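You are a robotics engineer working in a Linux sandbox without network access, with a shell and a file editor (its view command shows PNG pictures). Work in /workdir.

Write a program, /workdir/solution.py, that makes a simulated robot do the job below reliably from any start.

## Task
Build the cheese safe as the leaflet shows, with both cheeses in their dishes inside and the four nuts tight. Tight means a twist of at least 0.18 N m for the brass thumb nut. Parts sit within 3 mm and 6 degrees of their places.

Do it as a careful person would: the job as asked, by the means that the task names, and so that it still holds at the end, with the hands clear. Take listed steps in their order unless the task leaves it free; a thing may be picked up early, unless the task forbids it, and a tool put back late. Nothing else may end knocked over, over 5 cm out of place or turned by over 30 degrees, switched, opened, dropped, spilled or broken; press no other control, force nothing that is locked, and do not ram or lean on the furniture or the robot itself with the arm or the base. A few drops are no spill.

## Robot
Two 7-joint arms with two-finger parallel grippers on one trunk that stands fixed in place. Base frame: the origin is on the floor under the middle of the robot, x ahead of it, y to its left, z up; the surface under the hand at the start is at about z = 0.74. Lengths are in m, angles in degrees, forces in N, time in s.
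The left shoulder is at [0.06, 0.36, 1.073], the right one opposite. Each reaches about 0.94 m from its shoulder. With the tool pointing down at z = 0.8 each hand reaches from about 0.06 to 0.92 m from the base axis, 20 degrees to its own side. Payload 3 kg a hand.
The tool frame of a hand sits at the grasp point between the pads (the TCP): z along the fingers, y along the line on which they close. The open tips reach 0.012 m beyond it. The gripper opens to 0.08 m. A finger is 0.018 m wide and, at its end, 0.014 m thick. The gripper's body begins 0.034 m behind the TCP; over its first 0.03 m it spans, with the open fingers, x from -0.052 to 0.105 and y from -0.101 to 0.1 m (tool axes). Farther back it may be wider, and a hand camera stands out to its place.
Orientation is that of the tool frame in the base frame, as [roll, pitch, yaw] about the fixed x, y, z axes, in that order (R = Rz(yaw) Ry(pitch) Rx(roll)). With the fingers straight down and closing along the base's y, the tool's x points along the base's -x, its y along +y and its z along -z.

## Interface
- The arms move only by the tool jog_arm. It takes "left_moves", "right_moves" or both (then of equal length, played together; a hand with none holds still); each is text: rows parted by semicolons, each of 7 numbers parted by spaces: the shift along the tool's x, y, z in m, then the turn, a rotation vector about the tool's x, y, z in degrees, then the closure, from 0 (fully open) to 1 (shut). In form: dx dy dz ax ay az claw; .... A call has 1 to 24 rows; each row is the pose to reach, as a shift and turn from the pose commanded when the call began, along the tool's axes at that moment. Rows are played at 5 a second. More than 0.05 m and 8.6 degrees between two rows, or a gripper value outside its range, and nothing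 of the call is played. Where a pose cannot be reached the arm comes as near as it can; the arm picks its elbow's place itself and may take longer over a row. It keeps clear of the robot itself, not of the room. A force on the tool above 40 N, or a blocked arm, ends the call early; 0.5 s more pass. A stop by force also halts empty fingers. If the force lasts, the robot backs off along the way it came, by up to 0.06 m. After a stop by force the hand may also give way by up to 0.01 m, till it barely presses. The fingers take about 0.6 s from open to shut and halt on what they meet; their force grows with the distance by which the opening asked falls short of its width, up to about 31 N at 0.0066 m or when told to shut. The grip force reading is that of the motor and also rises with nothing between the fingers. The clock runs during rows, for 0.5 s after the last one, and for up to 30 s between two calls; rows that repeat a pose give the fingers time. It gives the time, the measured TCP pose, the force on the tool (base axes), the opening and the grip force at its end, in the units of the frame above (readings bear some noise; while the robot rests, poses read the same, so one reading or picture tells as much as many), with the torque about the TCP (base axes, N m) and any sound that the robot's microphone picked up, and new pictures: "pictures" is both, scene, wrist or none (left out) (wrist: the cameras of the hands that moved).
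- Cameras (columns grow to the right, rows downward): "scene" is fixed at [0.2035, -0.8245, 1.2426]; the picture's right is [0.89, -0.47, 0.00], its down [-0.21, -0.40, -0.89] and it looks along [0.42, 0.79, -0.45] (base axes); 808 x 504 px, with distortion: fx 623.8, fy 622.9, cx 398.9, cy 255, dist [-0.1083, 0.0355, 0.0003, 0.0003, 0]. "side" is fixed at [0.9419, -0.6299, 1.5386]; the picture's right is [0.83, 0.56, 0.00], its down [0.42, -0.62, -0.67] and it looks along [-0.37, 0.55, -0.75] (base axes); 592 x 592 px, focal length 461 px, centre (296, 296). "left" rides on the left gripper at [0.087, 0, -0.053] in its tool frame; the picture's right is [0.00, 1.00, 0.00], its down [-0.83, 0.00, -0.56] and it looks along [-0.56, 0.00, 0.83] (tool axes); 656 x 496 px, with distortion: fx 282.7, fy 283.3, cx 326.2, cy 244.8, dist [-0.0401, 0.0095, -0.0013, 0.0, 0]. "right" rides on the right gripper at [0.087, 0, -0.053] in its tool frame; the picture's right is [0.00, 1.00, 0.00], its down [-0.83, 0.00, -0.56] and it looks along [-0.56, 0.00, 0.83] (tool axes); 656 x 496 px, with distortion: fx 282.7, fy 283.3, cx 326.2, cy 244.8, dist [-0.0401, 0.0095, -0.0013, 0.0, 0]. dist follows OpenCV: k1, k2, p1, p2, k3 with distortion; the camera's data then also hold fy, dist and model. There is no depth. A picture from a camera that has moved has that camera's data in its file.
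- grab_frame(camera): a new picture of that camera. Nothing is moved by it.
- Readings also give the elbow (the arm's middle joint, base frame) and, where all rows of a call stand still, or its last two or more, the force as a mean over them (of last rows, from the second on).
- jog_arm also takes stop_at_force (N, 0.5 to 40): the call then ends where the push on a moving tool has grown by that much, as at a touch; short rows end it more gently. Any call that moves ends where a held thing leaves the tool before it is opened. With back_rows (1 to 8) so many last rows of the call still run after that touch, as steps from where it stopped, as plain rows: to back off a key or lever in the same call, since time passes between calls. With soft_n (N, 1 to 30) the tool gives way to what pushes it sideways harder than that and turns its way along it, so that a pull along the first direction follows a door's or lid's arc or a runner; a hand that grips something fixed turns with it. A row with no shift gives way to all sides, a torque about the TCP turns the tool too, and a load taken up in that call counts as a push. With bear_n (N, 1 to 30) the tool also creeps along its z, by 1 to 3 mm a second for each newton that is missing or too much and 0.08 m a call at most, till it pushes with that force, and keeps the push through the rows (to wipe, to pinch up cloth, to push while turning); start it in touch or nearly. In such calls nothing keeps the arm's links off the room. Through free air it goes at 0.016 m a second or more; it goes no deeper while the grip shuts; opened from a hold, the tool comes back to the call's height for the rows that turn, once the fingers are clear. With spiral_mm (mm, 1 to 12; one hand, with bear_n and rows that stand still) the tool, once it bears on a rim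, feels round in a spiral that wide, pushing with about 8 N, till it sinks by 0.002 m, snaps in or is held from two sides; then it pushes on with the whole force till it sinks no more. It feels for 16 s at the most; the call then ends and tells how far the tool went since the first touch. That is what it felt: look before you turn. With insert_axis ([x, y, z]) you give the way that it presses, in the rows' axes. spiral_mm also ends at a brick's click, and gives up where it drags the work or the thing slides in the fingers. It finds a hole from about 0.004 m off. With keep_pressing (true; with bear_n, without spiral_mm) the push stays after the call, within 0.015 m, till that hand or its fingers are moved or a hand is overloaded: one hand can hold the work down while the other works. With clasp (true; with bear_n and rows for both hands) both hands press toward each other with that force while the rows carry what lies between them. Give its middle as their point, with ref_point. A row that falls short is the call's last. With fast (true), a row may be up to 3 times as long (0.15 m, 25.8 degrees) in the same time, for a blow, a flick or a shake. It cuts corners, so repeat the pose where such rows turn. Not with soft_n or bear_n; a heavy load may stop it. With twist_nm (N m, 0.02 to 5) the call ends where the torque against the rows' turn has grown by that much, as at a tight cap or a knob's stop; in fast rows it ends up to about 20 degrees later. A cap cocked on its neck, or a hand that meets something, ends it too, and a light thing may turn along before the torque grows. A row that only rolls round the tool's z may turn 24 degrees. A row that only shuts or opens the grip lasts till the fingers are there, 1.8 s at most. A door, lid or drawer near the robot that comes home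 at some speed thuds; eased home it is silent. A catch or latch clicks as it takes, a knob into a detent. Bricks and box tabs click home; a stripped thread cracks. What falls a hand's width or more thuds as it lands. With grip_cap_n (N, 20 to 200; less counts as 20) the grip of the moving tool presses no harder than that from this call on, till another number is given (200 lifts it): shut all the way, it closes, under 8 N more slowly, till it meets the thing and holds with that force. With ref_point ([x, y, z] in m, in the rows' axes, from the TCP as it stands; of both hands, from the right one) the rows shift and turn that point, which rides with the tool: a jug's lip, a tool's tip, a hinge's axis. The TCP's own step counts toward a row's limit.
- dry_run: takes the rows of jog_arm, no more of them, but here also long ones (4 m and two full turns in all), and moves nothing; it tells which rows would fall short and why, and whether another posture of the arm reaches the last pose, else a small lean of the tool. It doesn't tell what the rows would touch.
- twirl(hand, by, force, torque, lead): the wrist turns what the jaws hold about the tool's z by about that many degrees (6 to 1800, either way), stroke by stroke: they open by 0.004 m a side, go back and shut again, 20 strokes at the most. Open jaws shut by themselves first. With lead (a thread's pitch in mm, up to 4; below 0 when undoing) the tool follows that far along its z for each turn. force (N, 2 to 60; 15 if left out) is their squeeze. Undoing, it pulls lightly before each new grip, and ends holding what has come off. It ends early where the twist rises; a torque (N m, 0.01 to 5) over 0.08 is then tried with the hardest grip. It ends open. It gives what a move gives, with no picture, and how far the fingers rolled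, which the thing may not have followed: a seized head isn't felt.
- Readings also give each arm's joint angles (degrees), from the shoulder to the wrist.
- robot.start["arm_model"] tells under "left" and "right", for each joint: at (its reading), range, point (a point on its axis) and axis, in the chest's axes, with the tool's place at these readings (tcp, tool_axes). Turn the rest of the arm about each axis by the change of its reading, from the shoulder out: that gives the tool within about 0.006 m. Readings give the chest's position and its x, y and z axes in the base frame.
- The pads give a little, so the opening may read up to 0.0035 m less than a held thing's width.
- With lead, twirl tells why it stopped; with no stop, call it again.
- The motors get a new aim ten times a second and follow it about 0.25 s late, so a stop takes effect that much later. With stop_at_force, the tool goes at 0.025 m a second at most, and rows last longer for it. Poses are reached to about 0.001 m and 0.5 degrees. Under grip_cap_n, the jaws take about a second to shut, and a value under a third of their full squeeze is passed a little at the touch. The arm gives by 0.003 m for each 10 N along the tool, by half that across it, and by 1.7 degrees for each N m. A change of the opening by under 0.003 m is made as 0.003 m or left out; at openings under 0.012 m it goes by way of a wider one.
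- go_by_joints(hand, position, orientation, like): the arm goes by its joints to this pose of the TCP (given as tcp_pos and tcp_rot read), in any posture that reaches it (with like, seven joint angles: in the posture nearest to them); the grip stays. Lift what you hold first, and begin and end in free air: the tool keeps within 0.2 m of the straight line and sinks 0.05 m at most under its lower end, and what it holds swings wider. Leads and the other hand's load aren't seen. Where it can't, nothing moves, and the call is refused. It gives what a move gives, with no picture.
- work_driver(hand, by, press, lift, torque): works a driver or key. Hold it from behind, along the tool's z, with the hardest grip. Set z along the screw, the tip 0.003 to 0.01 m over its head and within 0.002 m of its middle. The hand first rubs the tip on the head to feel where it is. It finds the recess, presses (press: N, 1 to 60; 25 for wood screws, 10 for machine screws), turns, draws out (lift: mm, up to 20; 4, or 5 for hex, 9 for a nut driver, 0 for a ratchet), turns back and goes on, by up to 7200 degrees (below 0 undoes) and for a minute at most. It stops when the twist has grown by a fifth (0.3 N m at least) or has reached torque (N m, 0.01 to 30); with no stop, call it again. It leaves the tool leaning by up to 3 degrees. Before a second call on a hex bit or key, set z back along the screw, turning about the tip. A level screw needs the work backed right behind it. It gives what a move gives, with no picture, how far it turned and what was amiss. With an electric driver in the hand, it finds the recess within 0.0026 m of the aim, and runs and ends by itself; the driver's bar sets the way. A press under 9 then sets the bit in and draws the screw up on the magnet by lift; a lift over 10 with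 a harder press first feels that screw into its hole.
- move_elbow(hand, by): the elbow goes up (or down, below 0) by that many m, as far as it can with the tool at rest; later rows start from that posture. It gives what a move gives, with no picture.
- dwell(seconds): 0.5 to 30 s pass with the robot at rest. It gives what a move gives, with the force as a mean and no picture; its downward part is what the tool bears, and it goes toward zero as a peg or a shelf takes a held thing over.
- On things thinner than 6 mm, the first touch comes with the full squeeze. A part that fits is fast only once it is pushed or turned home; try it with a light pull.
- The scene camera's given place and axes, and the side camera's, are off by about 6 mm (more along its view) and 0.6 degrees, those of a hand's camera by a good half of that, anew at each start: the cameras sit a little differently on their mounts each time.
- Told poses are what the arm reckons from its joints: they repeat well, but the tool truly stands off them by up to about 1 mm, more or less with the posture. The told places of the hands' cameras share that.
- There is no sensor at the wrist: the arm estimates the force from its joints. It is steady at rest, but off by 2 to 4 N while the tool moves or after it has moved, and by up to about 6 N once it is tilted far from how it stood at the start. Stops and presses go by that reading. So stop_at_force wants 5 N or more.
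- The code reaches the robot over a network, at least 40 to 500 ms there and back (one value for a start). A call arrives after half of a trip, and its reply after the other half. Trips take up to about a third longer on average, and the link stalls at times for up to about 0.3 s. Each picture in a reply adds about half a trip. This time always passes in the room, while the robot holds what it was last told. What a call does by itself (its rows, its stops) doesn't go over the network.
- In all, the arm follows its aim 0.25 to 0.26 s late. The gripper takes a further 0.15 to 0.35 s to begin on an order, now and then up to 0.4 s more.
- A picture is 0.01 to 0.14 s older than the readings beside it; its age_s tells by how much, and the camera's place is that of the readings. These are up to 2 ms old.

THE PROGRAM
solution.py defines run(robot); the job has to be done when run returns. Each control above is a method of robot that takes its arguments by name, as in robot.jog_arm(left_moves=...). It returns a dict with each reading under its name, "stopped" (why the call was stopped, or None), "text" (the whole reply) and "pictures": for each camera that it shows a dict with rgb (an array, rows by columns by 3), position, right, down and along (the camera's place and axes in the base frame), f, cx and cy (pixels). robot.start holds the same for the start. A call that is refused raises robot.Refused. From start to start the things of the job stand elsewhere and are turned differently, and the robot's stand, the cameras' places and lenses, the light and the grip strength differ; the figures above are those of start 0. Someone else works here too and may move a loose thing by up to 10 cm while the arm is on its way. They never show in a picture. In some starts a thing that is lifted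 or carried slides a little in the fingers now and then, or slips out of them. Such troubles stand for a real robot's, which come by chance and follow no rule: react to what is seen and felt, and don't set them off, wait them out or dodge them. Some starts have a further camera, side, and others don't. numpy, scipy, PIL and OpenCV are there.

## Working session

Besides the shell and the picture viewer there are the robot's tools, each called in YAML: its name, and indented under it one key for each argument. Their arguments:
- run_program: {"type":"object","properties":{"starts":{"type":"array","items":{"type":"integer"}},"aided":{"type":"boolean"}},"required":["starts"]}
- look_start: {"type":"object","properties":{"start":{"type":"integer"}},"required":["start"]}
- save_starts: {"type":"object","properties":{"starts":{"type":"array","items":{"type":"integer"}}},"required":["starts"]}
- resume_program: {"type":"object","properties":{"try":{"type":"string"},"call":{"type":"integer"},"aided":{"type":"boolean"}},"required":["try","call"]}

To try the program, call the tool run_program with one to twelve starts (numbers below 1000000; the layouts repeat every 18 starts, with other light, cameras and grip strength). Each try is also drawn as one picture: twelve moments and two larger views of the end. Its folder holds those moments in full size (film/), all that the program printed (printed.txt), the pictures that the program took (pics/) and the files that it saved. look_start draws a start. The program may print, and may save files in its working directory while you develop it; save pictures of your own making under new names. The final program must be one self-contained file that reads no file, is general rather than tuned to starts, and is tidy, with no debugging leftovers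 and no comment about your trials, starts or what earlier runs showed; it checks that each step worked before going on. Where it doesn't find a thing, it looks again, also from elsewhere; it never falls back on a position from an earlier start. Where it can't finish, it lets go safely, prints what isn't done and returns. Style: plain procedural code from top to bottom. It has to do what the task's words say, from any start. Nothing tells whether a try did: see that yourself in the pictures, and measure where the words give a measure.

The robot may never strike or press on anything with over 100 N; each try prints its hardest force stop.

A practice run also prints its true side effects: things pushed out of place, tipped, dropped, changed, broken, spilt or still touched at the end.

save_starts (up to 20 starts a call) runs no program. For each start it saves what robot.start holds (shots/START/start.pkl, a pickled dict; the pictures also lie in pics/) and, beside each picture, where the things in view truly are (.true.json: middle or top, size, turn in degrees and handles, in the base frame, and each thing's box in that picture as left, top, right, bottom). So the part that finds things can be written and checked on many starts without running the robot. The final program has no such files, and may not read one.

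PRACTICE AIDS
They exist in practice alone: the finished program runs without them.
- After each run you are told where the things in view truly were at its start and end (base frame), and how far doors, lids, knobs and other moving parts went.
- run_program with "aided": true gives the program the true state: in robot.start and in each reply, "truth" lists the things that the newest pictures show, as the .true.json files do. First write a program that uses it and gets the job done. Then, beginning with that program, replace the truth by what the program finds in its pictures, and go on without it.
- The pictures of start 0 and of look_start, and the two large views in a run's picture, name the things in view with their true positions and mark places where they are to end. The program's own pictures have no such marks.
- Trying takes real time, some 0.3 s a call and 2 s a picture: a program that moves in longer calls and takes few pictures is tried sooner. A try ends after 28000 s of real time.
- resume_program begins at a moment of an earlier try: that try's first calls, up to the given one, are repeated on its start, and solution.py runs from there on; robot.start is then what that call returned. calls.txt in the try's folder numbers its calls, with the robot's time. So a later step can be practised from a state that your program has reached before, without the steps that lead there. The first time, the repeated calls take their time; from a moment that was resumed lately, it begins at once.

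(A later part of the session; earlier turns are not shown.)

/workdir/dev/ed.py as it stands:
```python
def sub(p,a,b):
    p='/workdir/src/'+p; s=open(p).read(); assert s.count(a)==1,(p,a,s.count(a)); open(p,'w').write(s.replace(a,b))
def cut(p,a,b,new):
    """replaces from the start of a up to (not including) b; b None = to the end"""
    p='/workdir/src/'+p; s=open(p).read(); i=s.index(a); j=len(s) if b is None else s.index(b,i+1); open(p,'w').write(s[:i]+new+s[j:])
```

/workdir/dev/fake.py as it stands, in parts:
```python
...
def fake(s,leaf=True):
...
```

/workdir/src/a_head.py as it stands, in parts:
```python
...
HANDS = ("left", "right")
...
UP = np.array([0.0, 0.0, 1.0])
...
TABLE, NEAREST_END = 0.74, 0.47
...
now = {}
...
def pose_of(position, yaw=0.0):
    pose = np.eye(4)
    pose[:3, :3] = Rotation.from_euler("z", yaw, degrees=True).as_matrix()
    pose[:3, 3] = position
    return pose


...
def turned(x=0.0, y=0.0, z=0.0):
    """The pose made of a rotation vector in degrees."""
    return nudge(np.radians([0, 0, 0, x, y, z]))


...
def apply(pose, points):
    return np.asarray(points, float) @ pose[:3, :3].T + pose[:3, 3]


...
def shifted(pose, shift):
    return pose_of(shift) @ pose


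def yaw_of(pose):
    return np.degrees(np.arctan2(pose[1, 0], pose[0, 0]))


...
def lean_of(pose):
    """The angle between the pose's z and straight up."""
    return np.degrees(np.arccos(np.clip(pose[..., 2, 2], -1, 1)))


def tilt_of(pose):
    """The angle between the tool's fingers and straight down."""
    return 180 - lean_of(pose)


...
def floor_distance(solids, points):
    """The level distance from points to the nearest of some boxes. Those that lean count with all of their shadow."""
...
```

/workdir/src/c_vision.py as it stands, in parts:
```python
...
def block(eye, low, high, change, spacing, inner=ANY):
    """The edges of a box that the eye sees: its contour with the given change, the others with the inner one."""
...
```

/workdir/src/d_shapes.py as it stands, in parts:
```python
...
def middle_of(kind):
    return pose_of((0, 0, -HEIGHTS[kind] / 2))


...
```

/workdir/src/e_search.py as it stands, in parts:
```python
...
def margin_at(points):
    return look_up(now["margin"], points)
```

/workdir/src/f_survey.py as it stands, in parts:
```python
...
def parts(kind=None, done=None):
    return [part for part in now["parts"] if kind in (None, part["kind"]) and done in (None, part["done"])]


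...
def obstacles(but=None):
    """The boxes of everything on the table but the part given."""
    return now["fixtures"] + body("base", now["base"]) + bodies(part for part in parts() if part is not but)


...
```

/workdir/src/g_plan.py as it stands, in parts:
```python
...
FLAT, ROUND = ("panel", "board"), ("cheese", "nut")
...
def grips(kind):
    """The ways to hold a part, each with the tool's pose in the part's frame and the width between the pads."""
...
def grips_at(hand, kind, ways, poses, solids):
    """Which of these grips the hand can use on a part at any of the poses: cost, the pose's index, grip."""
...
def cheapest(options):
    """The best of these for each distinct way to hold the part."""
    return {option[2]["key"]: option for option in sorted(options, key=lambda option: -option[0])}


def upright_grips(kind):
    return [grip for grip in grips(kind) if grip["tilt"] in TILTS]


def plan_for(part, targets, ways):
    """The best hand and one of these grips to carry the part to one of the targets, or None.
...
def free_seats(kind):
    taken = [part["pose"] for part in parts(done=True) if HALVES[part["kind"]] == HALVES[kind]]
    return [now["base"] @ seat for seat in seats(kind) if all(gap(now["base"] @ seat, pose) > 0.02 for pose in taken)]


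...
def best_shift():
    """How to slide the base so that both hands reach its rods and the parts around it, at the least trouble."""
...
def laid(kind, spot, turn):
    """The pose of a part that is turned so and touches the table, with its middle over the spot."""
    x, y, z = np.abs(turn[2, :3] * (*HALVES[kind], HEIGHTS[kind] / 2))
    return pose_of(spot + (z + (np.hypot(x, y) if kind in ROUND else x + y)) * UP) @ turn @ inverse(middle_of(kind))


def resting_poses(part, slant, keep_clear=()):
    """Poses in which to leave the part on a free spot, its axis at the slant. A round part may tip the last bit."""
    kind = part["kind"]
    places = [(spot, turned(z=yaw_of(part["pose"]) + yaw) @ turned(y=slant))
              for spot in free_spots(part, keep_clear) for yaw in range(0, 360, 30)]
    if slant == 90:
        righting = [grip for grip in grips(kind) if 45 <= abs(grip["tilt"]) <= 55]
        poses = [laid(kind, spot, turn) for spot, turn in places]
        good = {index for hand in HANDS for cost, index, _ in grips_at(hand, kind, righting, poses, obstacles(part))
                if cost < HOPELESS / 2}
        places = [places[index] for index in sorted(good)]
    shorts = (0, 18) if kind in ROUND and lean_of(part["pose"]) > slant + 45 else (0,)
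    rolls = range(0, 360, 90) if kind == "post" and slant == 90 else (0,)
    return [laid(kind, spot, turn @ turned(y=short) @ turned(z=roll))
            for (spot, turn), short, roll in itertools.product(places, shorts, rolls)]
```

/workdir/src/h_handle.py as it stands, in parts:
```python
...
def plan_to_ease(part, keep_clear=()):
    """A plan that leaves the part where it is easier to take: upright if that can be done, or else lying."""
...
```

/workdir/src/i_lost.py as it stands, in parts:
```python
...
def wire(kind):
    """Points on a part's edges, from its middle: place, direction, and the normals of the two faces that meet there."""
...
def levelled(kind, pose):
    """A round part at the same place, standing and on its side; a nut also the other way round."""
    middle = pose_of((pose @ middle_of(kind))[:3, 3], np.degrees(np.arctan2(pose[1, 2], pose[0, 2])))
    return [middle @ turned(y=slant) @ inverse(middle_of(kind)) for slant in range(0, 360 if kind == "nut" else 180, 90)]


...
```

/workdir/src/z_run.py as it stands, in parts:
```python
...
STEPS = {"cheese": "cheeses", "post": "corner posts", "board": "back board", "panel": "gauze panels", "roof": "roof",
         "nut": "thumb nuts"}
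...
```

```bash
cd /workdir && cat > /tmp/e.py <<'EOF'
exec(open('/workdir/dev/ed.py').read())
cut('g_plan.py','def resting_poses(',None,'''def raising_costs(part, poses):
    """How awkward it would be to stand the part up from each of these lying poses."""
    kind, solids, costs = part["kind"], obstacles(part), np.full(len(poses), np.inf)
    for hand in HANDS:
        puts = cheapest(grips_at(hand, kind, grips(kind), resting_poses(part, 0), solids))
        for cost, index, grip in grips_at(hand, kind, [grip for grip in grips(kind) if grip["key"] in puts], poses, solids):
            costs[index] = min(costs[index], cost + puts[grip["key"]][0])
    return costs


def resting_poses(part, slant, keep_clear=()):
    """Poses in which to leave the part on a free spot, its axis at the slant. A round part may tip the last bit."""
    kind = part["kind"]
    places = [(spot, turned(z=yaw_of(part["pose"]) + yaw) @ turned(y=slant))
              for spot in free_spots(part, keep_clear) for yaw in range(0, 360, 30)]
    if slant == 90 and places:
        costs = raising_costs(part, [laid(kind, spot, turn) for spot, turn in places])
        places = [place for place, cost in zip(places, costs) if cost < costs.min() + 1.5]
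    shorts = (0, 18) if kind in ROUND and lean_of(part["pose"]) > slant + 45 else (0,)
    rolls = range(0, 360, 90) if kind == "post" and slant == 90 else (0,)
    return [laid(kind, spot, turn @ turned(y=short) @ turned(z=roll))
            for (spot, turn), short, roll in itertools.product(places, shorts, rolls)]


''')
EOF
python3 /tmp/e.py
cat > dev/x5.py <<'EOF'
# simulates the planner's ease stages for fallen parts at random places in the 18 layouts
exec(open('/workdir/dev/fake.py').read())
kind=sys.argv[1]; leans=[int(a) for a in sys.argv[2].split(',')]; rng=np.random.default_rng(1); res=[]
for s in map(int,sys.argv[3:]) if sys.argv[3:] else range(18):
  for lean in leans:
    fake(s); now['tried']=[]; t0=time.time()
    for p in parts(): p.update(home=p['pose'],lost=False)
    now['base']=shifted(now['base'],best_shift()); part=parts(kind)[rng.integers(len(parts(kind)))]
    for k in STEPS:
        for p in parts(k):
            if p is part: break
            p['pose']=free_seats(k)[0]; p['done']=True
        if k==kind: break
    while True:
        spot=part['home'][:3,3]*(1,1,0)+TABLE*UP+np.r_[rng.normal(size=2)*0.08,0]
        pose=laid(kind,spot,turned(z=rng.uniform(0,360))@turned(y=lean)); m=pose@middle_of(kind)
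        pts=apply(m,wire(kind)[:,:3])
        if floor_distance(obstacles(part),pts).min()>0.001 and margin_at(pts).min()>0.01: break
    part['pose']=pose; out=['%d lean %d at %.2f %.2f room %.0f:'%(s,lean,*spot[:2],floor_distance(obstacles(part),pts).min()*1e3)]; ok=False
    for _ in range(5):
        pl=plan_for(part,free_seats(kind),upright_grips(kind))
        if pl: out.append('SEAT %.0f'%pl['cost']); ok=True; break
        pl=plan_to_ease(part)
        if not pl: out.append('NONE'); break
        T=pl['target']; out.append('%s g%d (%.0f>%.0f) ->%.0f/%.0f'%(pl['hand'][0],pl['grip']['tilt'],tilt_of(part['pose']@pl['pick']),tilt_of(T@pl['grip']['pose']),lean_of(T),pl['cost']))
        if kind in ROUND:
            T=min(levelled(kind,T),key=lambda q:-q[:3,2]@T[:3,2]); T=laid(kind,(T@middle_of(kind))[:3,3]*(1,1,0)+TABLE*UP,pose_of((0,0,0))@np.block([[T[:3,:3],np.zeros((3,1))],[np.array([[0,0,0,1.]])]]))
        part['pose']=shifted(T,np.r_[rng.normal(size=2)*0.001,0])
    res.append(ok); print(' '.join(out),'%.0fs'%(time.time()-t0),flush=True)
print(kind,sum(res),len(res))
EOF
export OMP_NUM_THREADS=1; (python3 dev/x5.py post 90,90 > /tmp/a.txt 2>&1 & python3 dev/x5.py nut 180 > /tmp/b.txt 2>&1; wait); cat /tmp/a.txt /tmp/b.txt
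```

```text
0 lean 90 at 0.61 0.34 room 13: l g78 (12>12) ->90/7 l g55 (35>55) ->0/9 SEAT 3 2s
0 lean 90 at 0.54 0.49 room 35: l g-90 (0>0) ->90/5 l g55 (35>55) ->0/9 SEAT 3 2s
1 lean 90 at 0.68 -0.30 room 27: r g102 (12>12) ->90/7 r g55 (35>55) ->0/10 SEAT 3 2s
1 lean 90 at 0.70 -0.33 room 43: r g90 (0>0) ->90/5 r g55 (35>55) ->0/9 SEAT 3 2s
2 lean 90 at 0.42 0.02 room 59: l g90 (0>0) ->90/6 l g55 (35>55) ->0/10 SEAT 3 2s
2 lean 90 at 0.32 0.29 room 7: l g-90 (0>0) ->90/7 r g55 (35>55) ->0/9 SEAT 3 2s
3 lean 90 at 0.64 0.03 room 6: r g-90 (0>0) ->90/6 l g55 (35>55) ->0/9 SEAT 3 2s
3 lean 90 at 0.62 0.15 room 9: NONE 2s
4 lean 90 at 0.67 0.18 room 4: l g-90 (0>0) ->90/6 r g55 (35>55) ->0/9 SEAT 2 2s
4 lean 90 at 0.46 0.22 room 48: r g90 (0>0) ->90/6 r g55 (35>55) ->0/9 SEAT 2 2s
5 lean 90 at 0.35 0.17 room 26: r g90 (0>0) ->90/6 r g55 (35>55) ->0/10 SEAT 3 2s
5 lean 90 at 0.58 0.22 room 18: l g-90 (0>0) ->90/8 l g55 (35>55) ->0/9 SEAT 2 2s
6 lean 90 at 0.47 0.49 room 85: l g55 (35>55) ->0/10 SEAT 3 1s
6 lean 90 at 0.51 0.36 room 20: l g55 (35>55) ->0/9 SEAT 3 1s
7 lean 90 at 0.55 0.49 room 28: l g-90 (0>0) ->90/6 l g55 (35>55) ->0/10 SEAT 2 2s
7 lean 90 at 0.34 0.41 room 28: l g90 (0>0) ->90/6 l g55 (35>55) ->0/9 SEAT 2 2s
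8 lean 90 at 0.33 0.47 room 62: l g55 (35>55) ->0/9 SEAT 4 1s
8 lean 90 at 0.37 0.24 room 12: NONE 2s
9 lean 90 at 0.35 0.30 room 21: l g-90 (0>0) ->90/6 r g55 (35>55) ->0/9 SEAT 3 2s
9 lean 90 at 0.37 0.44 room 7: l g45 (45>45) ->0/10 SEAT 3 1s
10 lean 90 at 0.64 0.27 room 25: l g90 (0>0) ->90/5 l g55 (35>55) ->0/9 SEAT 3 2s
10 lean 90 at 0.53 0.43 room 12: l g55 (35>55) ->0/9 SEAT 3 1s
11 lean 90 at 0.39 0.22 room 34: l g-90 (0>0) ->90/6 l g55 (35>55) ->0/9 SEAT 3 2s
11 lean 90 at 0.35 0.36 room 29: l g55 (35>55) ->0/11 SEAT 2 1s
12 lean 90 at 0.40 0.28 room 76: l g45 (45>45) ->0/11 SEAT 3 1s
12 lean 90 at 0.47 0.47 room 19: l g-90 (0>0) ->90/7 l g55 (35>55) ->0/10 SEAT 3 2s
13 lean 90 at 0.46 0.13 room 14: r g90 (0>0) ->90/6 l g45 (45>45) ->0/10 SEAT 3 2s
13 lean 90 at 0.55 0.25 room 6: NONE 2s
14 lean 90 at 0.30 0.33 room 91: l g55 (35>55) ->0/11 SEAT 2 1s
14 lean 90 at 0.36 0.10 room 51: r g55 (35>55) ->0/9 SEAT 3 1s
15 lean 90 at 0.47 0.31 room 37: l g55 (35>55) ->0/9 SEAT 3 1s
15 lean 90 at 0.44 0.25 room 6: r g45 (45>45) ->0/11 SEAT 3 1s
16 lean 90 at 0.53 0.22 room 41: l g55 (35>55) ->0/9 SEAT 2 1s
16 lean 90 at 0.41 0.40 room 32: l g-90 (0>0) ->90/5 l g55 (35>55) ->0/10 SEAT 2 2s
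17 lean 90 at 0.47 0.13 room 8: r g-90 (0>0) ->90/6 l g55 (35>55) ->0/9 SEAT 3 2s
17 lean 90 at 0.57 0.34 room 5: l g90 (0>0) ->90/7 l g55 (35>55) ->0/9 SEAT 3 2s
post 33 36
0 lean 180 at 0.71 -0.41 room 316: r g135 (45>27) ->108/9 SEAT 9 11s
1 lean 180 at 0.72 0.49 room 221: l g135 (45>27) ->108/9 l g45 (45>27) ->18/9 SEAT 2 12s
2 lean 180 at 0.71 -0.22 room 134: r g-155 (25>47) ->108/9 r g-65 (25>47) ->18/10 SEAT 3 11s
3 lean 180 at 0.37 -0.40 room 203: r g135 (45>27) ->108/9 SEAT 9 10s
4 lean 180 at 0.50 -0.05 room 2: r g-155 (25>47) ->108/11 SEAT 9 11s
5 lean 180 at 0.79 -0.24 room 87: r g-155 (25>47) ->108/9 r g-65 (25>47) ->18/9 SEAT 2 11s
6 lean 180 at 0.85 0.06 room 91: l g-155 (25>47) ->108/9 l g-65 (25>47) ->18/9 SEAT 2 11s
7 lean 180 at 0.28 -0.36 room 148: r g135 (45>27) ->108/9 SEAT 10 12s
8 lean 180 at 0.39 -0.12 room 25: r g-155 (25>47) ->108/9 r g-65 (25>47) ->18/10 SEAT 3 12s
9 lean 180 at 0.31 -0.26 room 249: r g135 (45>27) ->108/9 SEAT 9 12s
10 lean 180 at 0.71 -0.45 room 60: r g135 (45>27) ->108/9 SEAT 9 11s
11 lean 180 at 0.71 -0.14 room 125: r g-155 (25>47) ->108/9 r g-65 (25>47) ->18/9 SEAT 2 11s
12 lean 180 at 0.49 -0.27 room 128: r g135 (45>27) ->108/9 SEAT 9 11s
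13 lean 180 at 0.26 -0.38 room 269: r g135 (45>27) ->108/9 r g45 (45>27) ->18/9 SEAT 3 12s
14 lean 180 at 0.50 -0.49 room 359: r g135 (45>27) ->108/9 SEAT 9 11s
15 lean 180 at 0.63 -0.10 room 38: r g-155 (25>47) ->108/9 r g-65 (25>47) ->18/10 SEAT 2 11s
16 lean 180 at 0.58 -0.06 room 25: r g-155 (25>47) ->108/10 r g-65 (25>47) ->18/9 SEAT 2 11s
17 lean 180 at 0.51 -0.45 room 132: r g135 (45>27) ->108/9 SEAT 9 10s
nut 18 18
```

```bash
cd /workdir; ls; wc -l src/*.py; cat dev/build.sh; ls runs | tail -20; cat /tmp/ex.py 2>/dev/null | head -60
```

```text
__pycache__
dev
pics
runs
shots
solution.py
src
src_bak1
src_bak2
src_bak3
start0
  174 src/a_head.py
  195 src/b_motion.py
  227 src/c_vision.py
  133 src/d_shapes.py
  205 src/e_search.py
  126 src/f_survey.py
  233 src/g_plan.py
  389 src/h_handle.py
  190 src/i_lost.py
   37 src/z_run.py
 1909 total
#!/bin/bash
# build.sh            -> clean solution.py
# build.sh dev [checkpoint.pkl] [extra.py] -> with dev tail
cd /workdir; cat src/*.py > solution.py
if [ "$1" = dev ]; then cat dev/tail.py >> solution.py; shift
 for a in "$@"; do case $a in
  *.pkl) python3 -c "import sys,base64,zlib;print('RESUME=%r'%base64.b64encode(zlib.compress(open('$a','rb').read())).decode())" >> solution.py;;
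  *.py) cat $a >> solution.py;; esac; done
fi
python3 -m py_compile solution.py && wc -l solution.py
021_start115
021_start199
021_start200
021_start203
021_start206
021_start209
021_start210
021_start213
021_start214
021_start215
022_start301
022_start302
022_start303
022_start304
023_start120
023_start122
023_start301
023_start303
024_start214
025_start214
def resumed(robot):
    part = now['parts'][-1]; find_again(part); part['pose'] = part['pose'] @ flip_of('post')
    for _ in range(3):
        plan = plan_to_ease(part)
        take(part, plan) and set_down(part, plan, plan['target'])
        if not part['lost']: break
        find_again(part)
    for yaw in (0, 90, 180, 270):
        for grip in upright_grips('post'):
            if grip['tilt'] == 0 and grip['yaw'] == yaw:
                plan = dict(plan, grip=grip, pick=grip['pose']); now['opening'][plan['hand']] = grip['opening']; kind = 'post'
                if np.isfinite(pose_costs(plan['hand'], part['pose'] @ grip['pose'], 0.04, obstacles(part), 0.05)[0]):
                    travel(plan['hand'], viewpoint(part, plan)); look(plan['hand'])
```

```bash
cd /workdir; cat src/a_head.py src/b_motion.py src/c_vision.py
```

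```text
"""Builds the cheese safe: cheeses, corner posts, back board, gauze panels, roof and thumb nuts."""
import functools
import itertools

import cv2
import numpy as np
from scipy import ndimage
from scipy.spatial.transform import Rotation

HANDS = ("left", "right")
SIDE = {"left": 1, "right": -1}
OTHER = {"left": "right", "right": "left"}
UP = np.array([0.0, 0.0, 1.0])

# Sizes of the kit (m). Heights of the safe count from the table.
TABLE, NEAREST_END = 0.74, 0.47
PLATE_HALF, PLATE_EDGE, PLATE_TOP, SILL_TOP = 0.1, 0.0203, 0.022, 0.028
DISH_RADIUS, DISH_FLOOR, DISH_RIM = 0.033, 0.024, 0.03
ROD_OFFSET, ROD_RADIUS, ROD_TOP = 0.082, 0.003, 0.147
CORNERS = ROD_OFFSET * np.array([(1, 1, 0), (-1, 1, 0), (-1, -1, 0), (1, -1, 0)])
POST_HALF, POST_LENGTH, POST_PITCH = 0.012, 0.1, 0.058
PANEL_HALF, PANEL_THICK, PANEL_HEIGHT, PANEL_PITCH = 0.074, 0.006, 0.093, 0.048
HOLDER_FLOOR = 0.012
ROOF_HALF, ROOF_THICK, ROOF_HOLE, ROOF_TOP = 0.103, 0.01, 0.0043, 0.132
HANDLE_HALF, HANDLE_THICK, HANDLE_HEIGHT = 0.035, 0.016, 0.026
CHEESE_RADIUS, CHEESE_HEIGHT = 0.0272, 0.038
CHEESE_PROFILE = np.array([(0, 0), (0.0238, -0.0002), (0.0271, -0.005), (0.0271, -0.0338), (0.0246, -0.0378), (0, -0.038)])
LEAFLET_HALF, LEAFLET_HEIGHT, LEAFLET_LEAN = 0.21, 0.3, 30
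NUT_RADIUS, NUT_COLLAR, NUT_HOLE, NUT_HEIGHT, NUT_KNURL = 0.0132, 0.008, 0.0033, 0.016, 0.011
NUT_THREAD, NUT_PITCH = 0.007, 0.001

# The arm.
UPPER_ARM, FOREARM, FOREARM_SKEW, WRIST_OFFSET, WRIST_TO_TCP = 0.3266, 0.3928, 0.2116, 0.088, 0.207
OPEN = 0.08
TRAVEL_HEIGHT = TABLE + 0.28

# How the colour changes from outside an outline to inside it (red, green, blue).
GREEN = (-0.7, 0.7, 0.0)
NOT_GREEN = (0.7, -0.7, 0.0)
WHITE = (0.0, 0.0, 1.0)
GREY = (-0.7, 0.0, 0.7)
LIGHT = (0.58, 0.58, 0.58)
DARK = (-0.58, -0.58, -0.58)
ANY = (0.0, 0.0, 0.0)
# Pictures are balanced so that the table top has this colour.
WOOD = np.array([1.0, 0.74, 0.46])

# What the program knows: the robot, its last reply, the hands' state and the things found.
now = {}


# ---------------------------------------------------------------- poses (4 x 4 matrices) and boxes

def pose_of(position, yaw=0.0):
    pose = np.eye(4)
    pose[:3, :3] = Rotation.from_euler("z", yaw, degrees=True).as_matrix()
    pose[:3, 3] = position
    return pose


def nudge(step):
    """The pose made of a shift (m) and a rotation vector (radians)."""
    pose = np.eye(4)
    pose[:3, :3] = Rotation.from_rotvec(step[3:]).as_matrix()
    pose[:3, 3] = step[:3]
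    return pose


def turned(x=0.0, y=0.0, z=0.0):
    """The pose made of a rotation vector in degrees."""
    return nudge(np.radians([0, 0, 0, x, y, z]))


def inverse(pose):
    return np.linalg.inv(pose)


def apply(pose, points):
    return np.asarray(points, float) @ pose[:3, :3].T + pose[:3, 3]


def apply_each(poses, points):
    return points @ poses[:, :3, :3].transpose(0, 2, 1) + poses[:, None, :3, 3]


def shifted(pose, shift):
    return pose_of(shift) @ pose


def yaw_of(pose):
    return np.degrees(np.arctan2(pose[1, 0], pose[0, 0]))


def heading(pose):
    """The yaw of the tool, as tool_pose counts it."""
    return np.degrees(np.arctan2(-pose[..., 0, 1], pose[..., 1, 1]))


def lean_of(pose):
    """The angle between the pose's z and straight up."""
    return np.degrees(np.arccos(np.clip(pose[..., 2, 2], -1, 1)))


def tilt_of(pose):
    """The angle between the tool's fingers and straight down."""
    return 180 - lean_of(pose)


def distance(a, b):
    return np.linalg.norm(a[:3, 3] - b[:3, 3])


def gap(a, b):
    """The level distance between two poses."""
    return np.linalg.norm(a[:2, 3] - b[:2, 3])


def wrap(angle, period=360.0):
    return (angle + period / 2) % period - period / 2


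def unit(vectors):
    return vectors / np.maximum(np.linalg.norm(vectors, axis=-1, keepdims=True), 1e-12)


def dot(a, b):
    return (a * b).sum(-1, keepdims=True)


def tool_pose(position, yaw, tilt=0.0, lean=0.0):
    """Fingers down. At yaw 0 the camera is on the robot's side and a tilt points the fingers ahead."""
    turn = Rotation.from_euler("ZYX", [yaw, -tilt, lean], degrees=True).as_matrix()
    pose = pose_of(position)
    pose[:3, :3] = turn @ np.diag([-1.0, 1.0, -1.0])
    return pose


def box(pose, low, high):
    low, high = np.array(low, float), np.array(high, float)
    return pose @ pose_of((low + high) / 2), (high - low) / 2


def box_distance(solid, points):
    outside = np.abs(apply(inverse(solid[0]), points)) - solid[1]
    return np.linalg.norm(np.maximum(outside, 0), axis=-1) + np.minimum(outside.max(axis=-1), 0)


def floor_distance(solids, points):
    """The level distance from points to the nearest of some boxes. Those that lean count with all of their shadow."""
    least = np.full(points.shape[:-1], 9.0)
    for frame, half in solids:
        level = pose_of(frame[:3, 3], yaw_of(frame)) if abs(frame[2, 0]) < 0.7 else pose_of(frame[:3, 3], heading(frame))
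        least = np.minimum(least, box_distance((level, np.abs(level[:3, :3].T @ frame[:3, :3]) @ half + UP), points))
    return least


def first_hit(eye, points, solids, margin):
    """At what share of the way to each point a ray from the eye meets one of the boxes, these grown by the margin."""
    nearest = np.full(points.shape[:-1], 9.0)
    for frame, half in solids:
        back = inverse(frame)
        start = apply(back, eye)
        rays = apply(back, points) - start
        rays[np.abs(rays) < 1e-9] = 1e-9
        first, second = (-half - margin - start) / rays, (half + margin - start) / rays
        enter, leave = np.minimum(first, second).max(axis=-1), np.maximum(first, second).min(axis=-1)
        nearest = np.where((enter < leave) & (leave > 0), np.minimum(nearest, enter), nearest)
    return nearest


def hidden(eye, points, solids, margin):
    return first_hit(eye, points, solids, margin) < 1


# ---------------------------------------------------------------- moving the arms

def tool(hand):
    pose = pose_of(now["reply"][hand + "_tcp_pos"])
    pose[:3, :3] = Rotation.from_euler("xyz", now["reply"][hand + "_tcp_rot"], degrees=True).as_matrix()
    return pose


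def width(hand):
    return now["reply"][hand + "_gripper_width"]


def force(hand):
    return np.array(now["reply"][hand + "_ft_force"])


def nearest_hand(pose):
    return min(HANDS, key=lambda hand: gap(tool(hand), pose))


def bearing(hand, position):
    """The direction in which a point lies from the shoulder."""
    way = position - now["shoulder"][hand]
    return np.degrees(np.arctan2(way[..., 1], way[..., 0]))


def wrist_turn(hand, pose):
    """How far the last joint is from the middle of its range at this pose."""
    return wrap(heading(pose) - bearing(hand, pose[..., :3, 3]) + 45 * SIDE[hand])


def line_to(hand, start, goal, stride, turn):
    """Poses along a straight line. The wrist turns the way that its range allows."""
    swing = (wrist_turn(hand, goal) - wrist_turn(hand, start)
             + wrap(bearing(hand, goal[:3, 3]) - bearing(hand, start[:3, 3])))
    rest = Rotation.from_matrix(start[:3, :3].T @ turned(z=-swing)[:3, :3] @ goal[:3, :3]).as_rotvec()
    shift = goal[:3, 3] - start[:3, 3]
    count = int(np.ceil(max(np.linalg.norm(shift) / stride, np.hypot(swing, np.degrees(np.linalg.norm(rest))) / turn,
                            1e-6)))
    poses = []
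    for share in np.arange(1, count + 1) / count:
        pose = pose_of(start[:3, 3] + share * shift, share * swing)
        pose[:3, :3] = pose[:3, :3] @ start[:3, :3] @ Rotation.from_rotvec(share * rest).as_matrix()
        poses.append(pose)
    return poses


def rows_text(hand, start, poses):
    rows = []
    for pose in poses:
        step = inverse(start) @ pose
        turn = Rotation.from_matrix(step[:3, :3]).as_rotvec(degrees=True)
        rows.append(" ".join("%.5f" % value for value in (*step[:3, 3], *turn, 1 - now["opening"][hand] / OPEN)))
    return ";".join(rows)


def play(paths, **options):
    """Plays a list of poses for each hand given. Returns False if the robot stopped early or fell short."""
    count = max(len(path) for path in paths.values())
    paths = {hand: path + path[-1:] * (count - len(path)) for hand, path in paths.items()}
    starts = {hand: tool(hand) for hand in paths}
    for first in range(0, count, 20):
        rows = {hand + "_moves": rows_text(hand, starts[hand], path[first:first + 20]) for hand, path in paths.items()}
        now["reply"] = now["robot"].jog_arm(**rows, **options)
        starts = {hand: path[min(first + 20, count) - 1] for hand, path in paths.items()}
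        if now["reply"]["stopped"] or any(distance(tool(hand), pose) > 0.015 for hand, pose in starts.items()):
            return False
    return True


def move(hand, *goals, stride=0.045, settle=0, **options):
    """Goes through the goals in straight lines."""
    path = [tool(hand)]
    for goal in goals:
        path += line_to(hand, path[-1], goal, stride, 8.0)
    return play({hand: path[1:] + path[-1:] * settle}, **options)


def move_both(goals, settle=0):
    paths = {hand: line_to(hand, tool(hand), goal, 0.045, 8.0) for hand, goal in goals.items()}
    return play({hand: path + path[-1:] * settle for hand, path in paths.items()})


def set_fingers(hand, opening, **options):
    now["opening"][hand] = opening
    return play({hand: [tool(hand)] * 3}, **options)


def raised(pose, height):
    return shifted(pose, (0, 0, max(0.0, height - pose[2, 3])))


def off_the_walls(pose):
    """The pose, drawn in from the table's ends, where a wall may stand."""
    y = pose[1, 3]
    return shifted(pose, (0, np.clip(y, 0.15 - now["ends"]["right"], now["ends"]["left"] - 0.15) - y, 0))


def rest_pose(hand):
    return off_the_walls(tool_pose((0.42, 0.44 * SIDE[hand], TABLE + 0.37), 0))


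def forearm_at(hand, pose):
    """The wrist and the forearm's direction with the elbow up, and by how much the arm could stretch further."""
    shoulder, axis = now["shoulder"][hand], pose[..., :3, 2]
    flange = pose[..., :3, 3] - WRIST_TO_TCP * axis
    forearm = flange - shoulder
    for _ in range(2):
        wrist = flange - WRIST_OFFSET * unit(forearm - dot(forearm, axis) * axis)
        span = np.linalg.norm(wrist - shoulder, axis=-1, keepdims=True)
        along = (wrist - shoulder) / span
        bend = FOREARM_SKEW + np.arccos(np.minimum(1, (span ** 2 + FOREARM ** 2 - UPPER_ARM ** 2) / (2 * span * FOREARM)))
        forearm = np.cos(bend) * along - np.sin(bend) * unit(UP - along[..., 2:] * along)
    return wrist, forearm, UPPER_ARM + FOREARM - span[..., 0]


def spare_reach(hand, pose):
    return forearm_at(hand, pose)[2]


def within_reach(hand, pose, spare=0.01):
    """The pose, drawn toward the shoulder if need be."""
    for _ in range(4):
        lack = max(0.0, spare - spare_reach(hand, pose))
        pose = shifted(pose, lack * unit((now["shoulder"][hand] - pose[:3, 3]) * (1, 1, 0)))
    return pose


def hand_balls(opening):
    """Fingers, hand and camera as balls in the tool's frame, the six of the fingers first: x, y, z and radius."""
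    balls = [(0, sign * (opening / 2 + out), z, radius) for sign in (1, -1)
             for out, z, radius in ((0.007, 0.002, 0.009), (0.011, -0.012, 0.011), (0.015, -0.026, 0.013))]
    balls += [(0, y, z, 0.024) for y in np.linspace(-0.08, 0.08, 9) for z in (-0.058, -0.09)]
    balls += [(-0.034, 0, -0.056, 0.022), (0.091, 0, -0.067, 0.024), (0.055, 0, -0.09, 0.02), (0, 0, -0.135, 0.05),
              (0, 0, -0.185, 0.07), (0, 0, -0.24, 0.065)]
    return np.array(balls)


def arm_balls(hand, poses, openings):
    """The middles of the balls of hand, wrist and forearm at each pose, and their radii."""
    shut = hand_balls(0.0)
    balls = shut + np.reshape(openings, (-1, 1, 1)) * (hand_balls(1.0) - shut)
    wrist, forearm, _ = forearm_at(hand, poses)
    axes = np.stack([forearm, unit(np.cross(forearm, poses[:, :3, 2]))], 1)
    arm = np.array([(0, 0, 0.06), (0, 0.078, 0.064), (-0.075, 0.08, 0.05), (-0.14, 0.06, 0.055), (-0.21, 0.02, 0.065),
                    (-0.29, 0, 0.065)])
    middles = np.hstack([apply_each(poses, balls[..., :3]), wrist[:, None] + arm[:, :2] @ axes])
    return middles, np.r_[shut[:, 3], arm[:, 2]]


def clearances(hand, poses, openings, solids):
    """How far each of the arm's balls is from the table and the boxes, at each pose."""
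    middles, radii = arm_balls(hand, np.array(poses), openings)
    return np.min([middles[..., 2] - TABLE] + [box_distance(solid, middles) for solid in solids], 0) - radii


def straighten(hand):
    """Brings an elbow that has wandered aside back up, with the hand high over the table."""
    if abs(now["reply"][hand + "_joint angles"][2]) < 40:
        return
    move(hand, within_reach(hand, raised(tool(hand), TRAVEL_HEIGHT + 0.05)))
    position, side = tool(hand)[:3, 3], SIDE[hand]
    posture = [-side * bearing(hand, position), 0, 0, 120, 0, 55, side * wrist_turn(hand, tool(hand)) - 45]
    try:
        now["reply"] = now["robot"].go_by_joints(hand=hand, position=position.tolist(), like=np.array(posture).tolist(),
                                                 orientation=now["reply"][hand + "_tcp_rot"])
    except now["robot"].Refused:
        now["reply"] = now["robot"].move_elbow(hand=hand, by=0.2)


def go_over(hand, goal, load=None):
    """Goes to the goal over everything on the table. The load is points, in the tool's frame, of what it carries."""
    if load is None:
        straighten(hand)
    for height in TRAVEL_HEIGHT + 0.03 * np.arange(5):
        ends = [within_reach(hand, raised(pose, height)) for pose in (tool(hand), goal)]
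        path = line_to(hand, *ends, 0.03, 8.0)
        carried = apply_each(np.array(path), np.zeros((1, 3)) if load is None else load)
        if (clearances(hand, path, OPEN, now["fixtures"]).min() > 0.02
                and all(box_distance(solid, carried).min() > 0.03 for solid in now["fixtures"])):
            break
    return move(hand, *ends, goal, settle=1)


def rest(hand):
    if gap(tool(hand), rest_pose(hand)) > 0.02:
        go_over(hand, rest_pose(hand))


def travel(hand, goal, load=None):
    """Sends the other arm to its resting place, then goes to the goal."""
    rest(OTHER[hand])
    return go_over(hand, goal, load)


# ---------------------------------------------------------------- pictures

def camera_pose(picture):
    pose = pose_of(picture["position"])
    pose[:3, :3] = Rotation.from_matrix(np.stack([picture[axis] for axis in ("right", "down", "along")], 1)).as_matrix()
    return pose


def view_of(name, picture):
    view = {"name": name, "rgb": cv2.GaussianBlur(picture["rgb"].astype(np.float32), (0, 0), 0.7) * now["balance"][name],
            "focal": np.array([picture["f"], picture.get("fy", picture["f"])]),
            "centre": np.array([picture["cx"], picture["cy"]]), "dist": picture.get("dist", np.zeros(5)),
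            "told": camera_pose(picture), "solids": []}
    if name in HANDS:
        frame, half = tool(name), width(name) / 2
        view["tool"] = frame
        view["solids"] = [box(frame, (-0.022, -0.105, -0.11), (0.022, 0.105, -0.033))]
        for flip in (frame, frame @ turned(z=180)):
            view["solids"] += [box(flip, (-0.009, half, -0.01), (0.009, half + 0.016, 0.012)),
                               box(flip, (-0.01, half + 0.004, -0.018), (0.01, half + 0.021, -0.004)),
                               box(flip, (-0.011, half + 0.004, -0.036), (0.011, half + 0.028, -0.016))]
    return view


def look(name):
    return view_of(name, now["robot"].grab_frame(camera=name)["pictures"][name])


def eye_of(view):
    return view["tool"] @ now["mount"][view["name"]] if "tool" in view else view["told"]


def project(view, eye, points):
    """Pixels of the points, and whether they lie in the picture."""
    local = apply(inverse(eye), points)
    flat = local[..., :2] / np.maximum(local[..., 2:], 1e-3)
    x, y = flat[..., 0], flat[..., 1]
    k1, k2, p1, p2, _ = view["dist"]
    r2 = x * x + y * y
    radial = 1 + k1 * r2 + k2 * r2 * r2
    bent = np.stack([x * radial + 2 * p1 * x * y + p2 * (r2 + 2 * x * x),
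                     y * radial + p1 * (r2 + 2 * y * y) + 2 * p2 * x * y], -1)
    pixels = np.clip(bent * view["focal"] + view["centre"], -5000, 5000)
    inside = (pixels > 3).all(-1) & (pixels < np.array(view["rgb"].shape[1::-1]) - 4).all(-1)
    return pixels, inside & (local[..., 2] > 0.02) & (r2 < 3)


def sample(view, pixels, method=cv2.INTER_LINEAR):
    """Colours at a two-dimensional array of pixels."""
    return cv2.remap(view["rgb"], pixels.astype(np.float32), None, method, borderMode=cv2.BORDER_REPLICATE)


def colours_at(view, points):
    """Colours at a two-dimensional array of points, and which of these points lie in the picture."""
    pixels, inside = project(view, eye_of(view), points)
    return sample(view, pixels), inside


def greenness(colours):
    """1 on the kit's green paint, 0 on wood, brass and white."""
    red, green = colours[..., 0], colours[..., 1]
    return np.clip((green - red) / (green + red + 10) / 0.08, 0, 1)


def paleness(colours):
    """1 on white, grey and green, 0 on wood, brass and cheese."""
    return np.clip((colours[..., 2] / (colours[..., 0] + 3) - 0.56) / 0.14, 0, 1)


def woodness(colours):
    return (np.abs(colours / (colours[..., :1] + 1) - WOOD)[..., 1:] < (0.08, 0.11)).all(-1)


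# ---------------------------------------------------------------- fitting outlines to pictures
# An outline is an array with a row for each point: place, direction along it, direction out of it, colour change.

def edge(start, end, out, change, count):
    start, end = np.array(start, float), np.array(end, float)
    points = start + (np.arange(count)[:, None] + 0.5) / count * (end - start)
    return np.hstack([points, np.tile(np.r_[unit(end - start), out, change], (count, 1))])


def ring(centre, radius, change, count):
    angles = np.arange(count) * 2 * np.pi / count
    out = np.stack([np.cos(angles), np.sin(angles), 0 * angles], 1)
    return np.hstack([centre + radius * out, np.cross(UP, out), out, np.tile(change, (count, 1))])


def facing(outline, eye):
    return ((eye - outline[:, :3]) * outline[:, 6:9]).sum(1) > 0


def flanks(eye, centre, radius, low, high, change, count):
    """The two sides of an upright cylinder as the eye sees them."""
    toward = (eye - (*centre, 0)) * (1, 1, 0)
    away = np.linalg.norm(toward)
    if away < 1.5 * radius + 0.2 * abs(eye[2] - high):
        return np.zeros((0, 12))
    toward, cosine = toward / away, radius / away
    outs = [cosine * toward + sign * np.sqrt(1 - cosine ** 2) * np.cross(UP, toward) for sign in (1, -1)]
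    return np.vstack([edge((*centre, low) + radius * out, (*centre, high) + radius * out, out, change, count)
                      for out in outs])


def drum(eye, radius, low, high, count):
    """The edges of an upright cylinder that the eye sees."""
    rims = ((ring(high * UP, radius, ANY, count), eye[2] > high), (ring(low * UP, radius, ANY, count), eye[2] < low))
    return np.vstack([rim[facing(rim, eye) | whole] for rim, whole in rims] + [flanks(eye, (0, 0), radius, low, high, ANY, 6)])


def block(eye, low, high, change, spacing, inner=ANY):
    """The edges of a box that the eye sees: its contour with the given change, the others with the inner one."""
    corners, parts = np.array([low, high], float), []
    for axis, ends in itertools.product(range(3), itertools.product((0, 1), repeat=2)):
        across = [(axis + 1) % 3, (axis + 2) % 3]
        start, end, out = corners[0].copy(), corners[1].copy(), np.zeros(3)
        start[across] = end[across] = corners[ends, across]
        out[across] = np.array(ends) * 2 - 1
        seen = ((eye - start) * out)[across] > 0
        if seen.any():
            count = max(3, int((end[axis] - start[axis]) / spacing))
            trim = 0.001 * np.eye(3)[axis]
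            parts.append(edge(start + trim, end - trim, out, inner if seen.all() else change, count))
    return np.vstack(parts)


def placed(pose, outline):
    turn = pose[:3, :3].T
    return np.hstack([apply(pose, outline[:, :3]), outline[:, 3:6] @ turn, outline[:, 6:9] @ turn, outline[:, 9:]])


def moved(shape, pose):
    """The shape, put at the pose."""
    return lambda eye: placed(pose, shape(apply(inverse(pose), eye)))


def seen_outline(view, eye, shape, pose, solids):
    """The points of the outline that the view shows, their pixels and their outward normals there."""
    outline = shape(apply(inverse(pose), eye[:3, 3]))
    world = placed(pose, outline)
    pixels, inside = project(view, eye, world[:, :3])
    inside &= ~hidden(eye[:3, 3], world[:, :3], view["solids"] + list(solids), 0.001)
    outline, world, pixels = outline[inside], world[inside], pixels[inside]
    normals = unit(project(view, eye, world[:, :3] + 1e-4 * world[:, 3:6])[0] - pixels)[:, ::-1] * (1, -1)
    outward = ((project(view, eye, world[:, :3] + 1e-4 * world[:, 6:9])[0] - pixels) * normals).sum(1)
    return outline, pixels, normals * np.where(outward < 0, -1, 1)[:, None]


def edge_strength(steps, changes):
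    return np.where(changes.any(-1), (steps * changes).sum(-1), np.linalg.norm(steps, axis=-1))


def scan(views, shape, poses, shifts, solids=(), spread=1.3):
    """Of all the poses with all the shifts, the one at which most of the outline lies near edges (spread: pixels)."""
    scores = np.zeros((len(poses), len(shifts)))
    for view, (index, pose) in itertools.product(views, enumerate(poses)):
        eye = eye_of(view)
        outline, _, normals = seen_outline(view, eye, shape, pose, solids)
        if len(outline):
            pixels = project(view, eye, apply(pose, outline[:, :3]) + shifts[:, None])[0]
            inner, outer = (sample(view, pixels + out * normals) for out in (-spread, spread))
            strength = edge_strength(inner - outer, outline[:, 9:]) / (3 + 0.06 * outer.mean(-1))
            scores[index] += np.tanh(np.maximum(strength, 0) ** 2).sum(1) / np.sqrt(len(outline))
    index, shift = np.unravel_index(np.argmax(scores), scores.shape)
    return shifted(poses[index], shifts[shift])


def match_edges(view, eye, shape, pose, reach, solids):
    """Looks across each point of the outline for its edge. Returns points, pixels found, normals and found flags."""
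    outline, pixels, normals = seen_outline(view, eye, shape, pose, solids)
    if not len(outline):
        return outline[:, :3], pixels, normals, np.zeros(0, bool)
    offsets = np.arange(-reach - 1, reach + 1.01, 0.5)
    spots = pixels[:, None] + offsets[None, :, None] * normals[:, None]
    sideways = normals[:, None, ::-1] * (1, -1)
    profiles = sum(sample(view, spots + step * sideways, cv2.INTER_CUBIC) for step in (-1, 0, 1)) / 3
    strength = edge_strength(profiles[:, :-2] - profiles[:, 2:], outline[:, None, 9:])
    before, middle, after = strength[:, :-2], strength[:, 1:-1], strength[:, 2:]
    offsets = offsets[2:-2]
    peaks = (middle >= before) & (middle >= after) & (middle > 1.0 + 0.015 * profiles[:, 2:-2].mean(2))
    best = np.argmax(peaks * np.sqrt(np.abs(middle)) * np.exp(-0.5 * (offsets / reach) ** 2), 1)
    before, middle, after, found = (values[np.arange(len(best)), best] for values in (before, middle, after, peaks))
    offset = offsets[best] + found * 0.25 * (before - after) / np.minimum(before - 2 * middle + after, -1e-6)
    return outline[:, :3], pixels + offset[:, None] * normals, normals, found


def fit(views, shape, pose, doubt, reaches=(8, 4, 2, 1.5), solids=(), calibrate=False):
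    """Moves the pose till the shape's outline lies on the edges in the views.

    doubt tells how far the pose may be off: x, y, z in m, then roll, pitch, yaw in degrees. With calibrate, the
    camera's place on its hand is corrected as well, by the shape and by the fingers. Returns the pose and the share of
    the outline that was found.
    """
    doubt = np.r_[doubt[:3], np.radians(doubt[3:]), np.array([0.005] * 3 + [0.01] * 3) * calibrate]
    free = np.flatnonzero(doubt)
    state = np.zeros(12)

    def sights(guess):
        """For each outline in each view: the view, the camera's pose, the shape and the shape's pose."""
        eyes = [eye_of(view) @ nudge(guess[6:]) for view in views]
        return ([(view, eye, shape, pose @ nudge(guess[:6])) for view, eye in zip(views, eyes)]
                + [(dict(view, solids=[]), eye, fingers_outline, view["tool"])
                   for view, eye in zip(views, eyes) if calibrate and reach < 6])

    def misses(guess):
        return np.concatenate([((project(view, eye, apply(place, points))[0] - pixels) * normals).sum(1)
                               for (view, eye, _, place), (points, pixels, normals, _) in zip(sights(guess), matches)])

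    for reach in reaches:
        matches = [match_edges(*sight, reach, solids) for sight in sights(state)]
        found = np.concatenate([match[3] for match in matches])
        if found.sum() < 8:
            return pose, 0.0
        errors = misses(state)
        slopes = np.stack([(misses(state + 1e-5 * np.eye(12)[index]) - errors) / 1e-5 for index in free], 1)
        step = np.zeros(len(free))
        for scale in np.geomspace(reach, max(0.35, reach / 6), 8):
            weights = found / (1 + ((errors + slopes @ step) / scale) ** 2) ** 2
            step = -np.linalg.solve(slopes.T @ (slopes * weights[:, None]) + np.diag(doubt[free] ** -2.0),
                                    slopes.T @ (weights * errors) + state[free] / doubt[free] ** 2)
        state[free] += step
    share = np.sum(found & (np.abs(misses(state)) < 0.8)) / (len(found) + 8)
    if calibrate:
        now["mount"][views[0]["name"]] = now["mount"][views[0]["name"]] @ nudge(state[6:])
    return pose @ nudge(state[:6]), share
```

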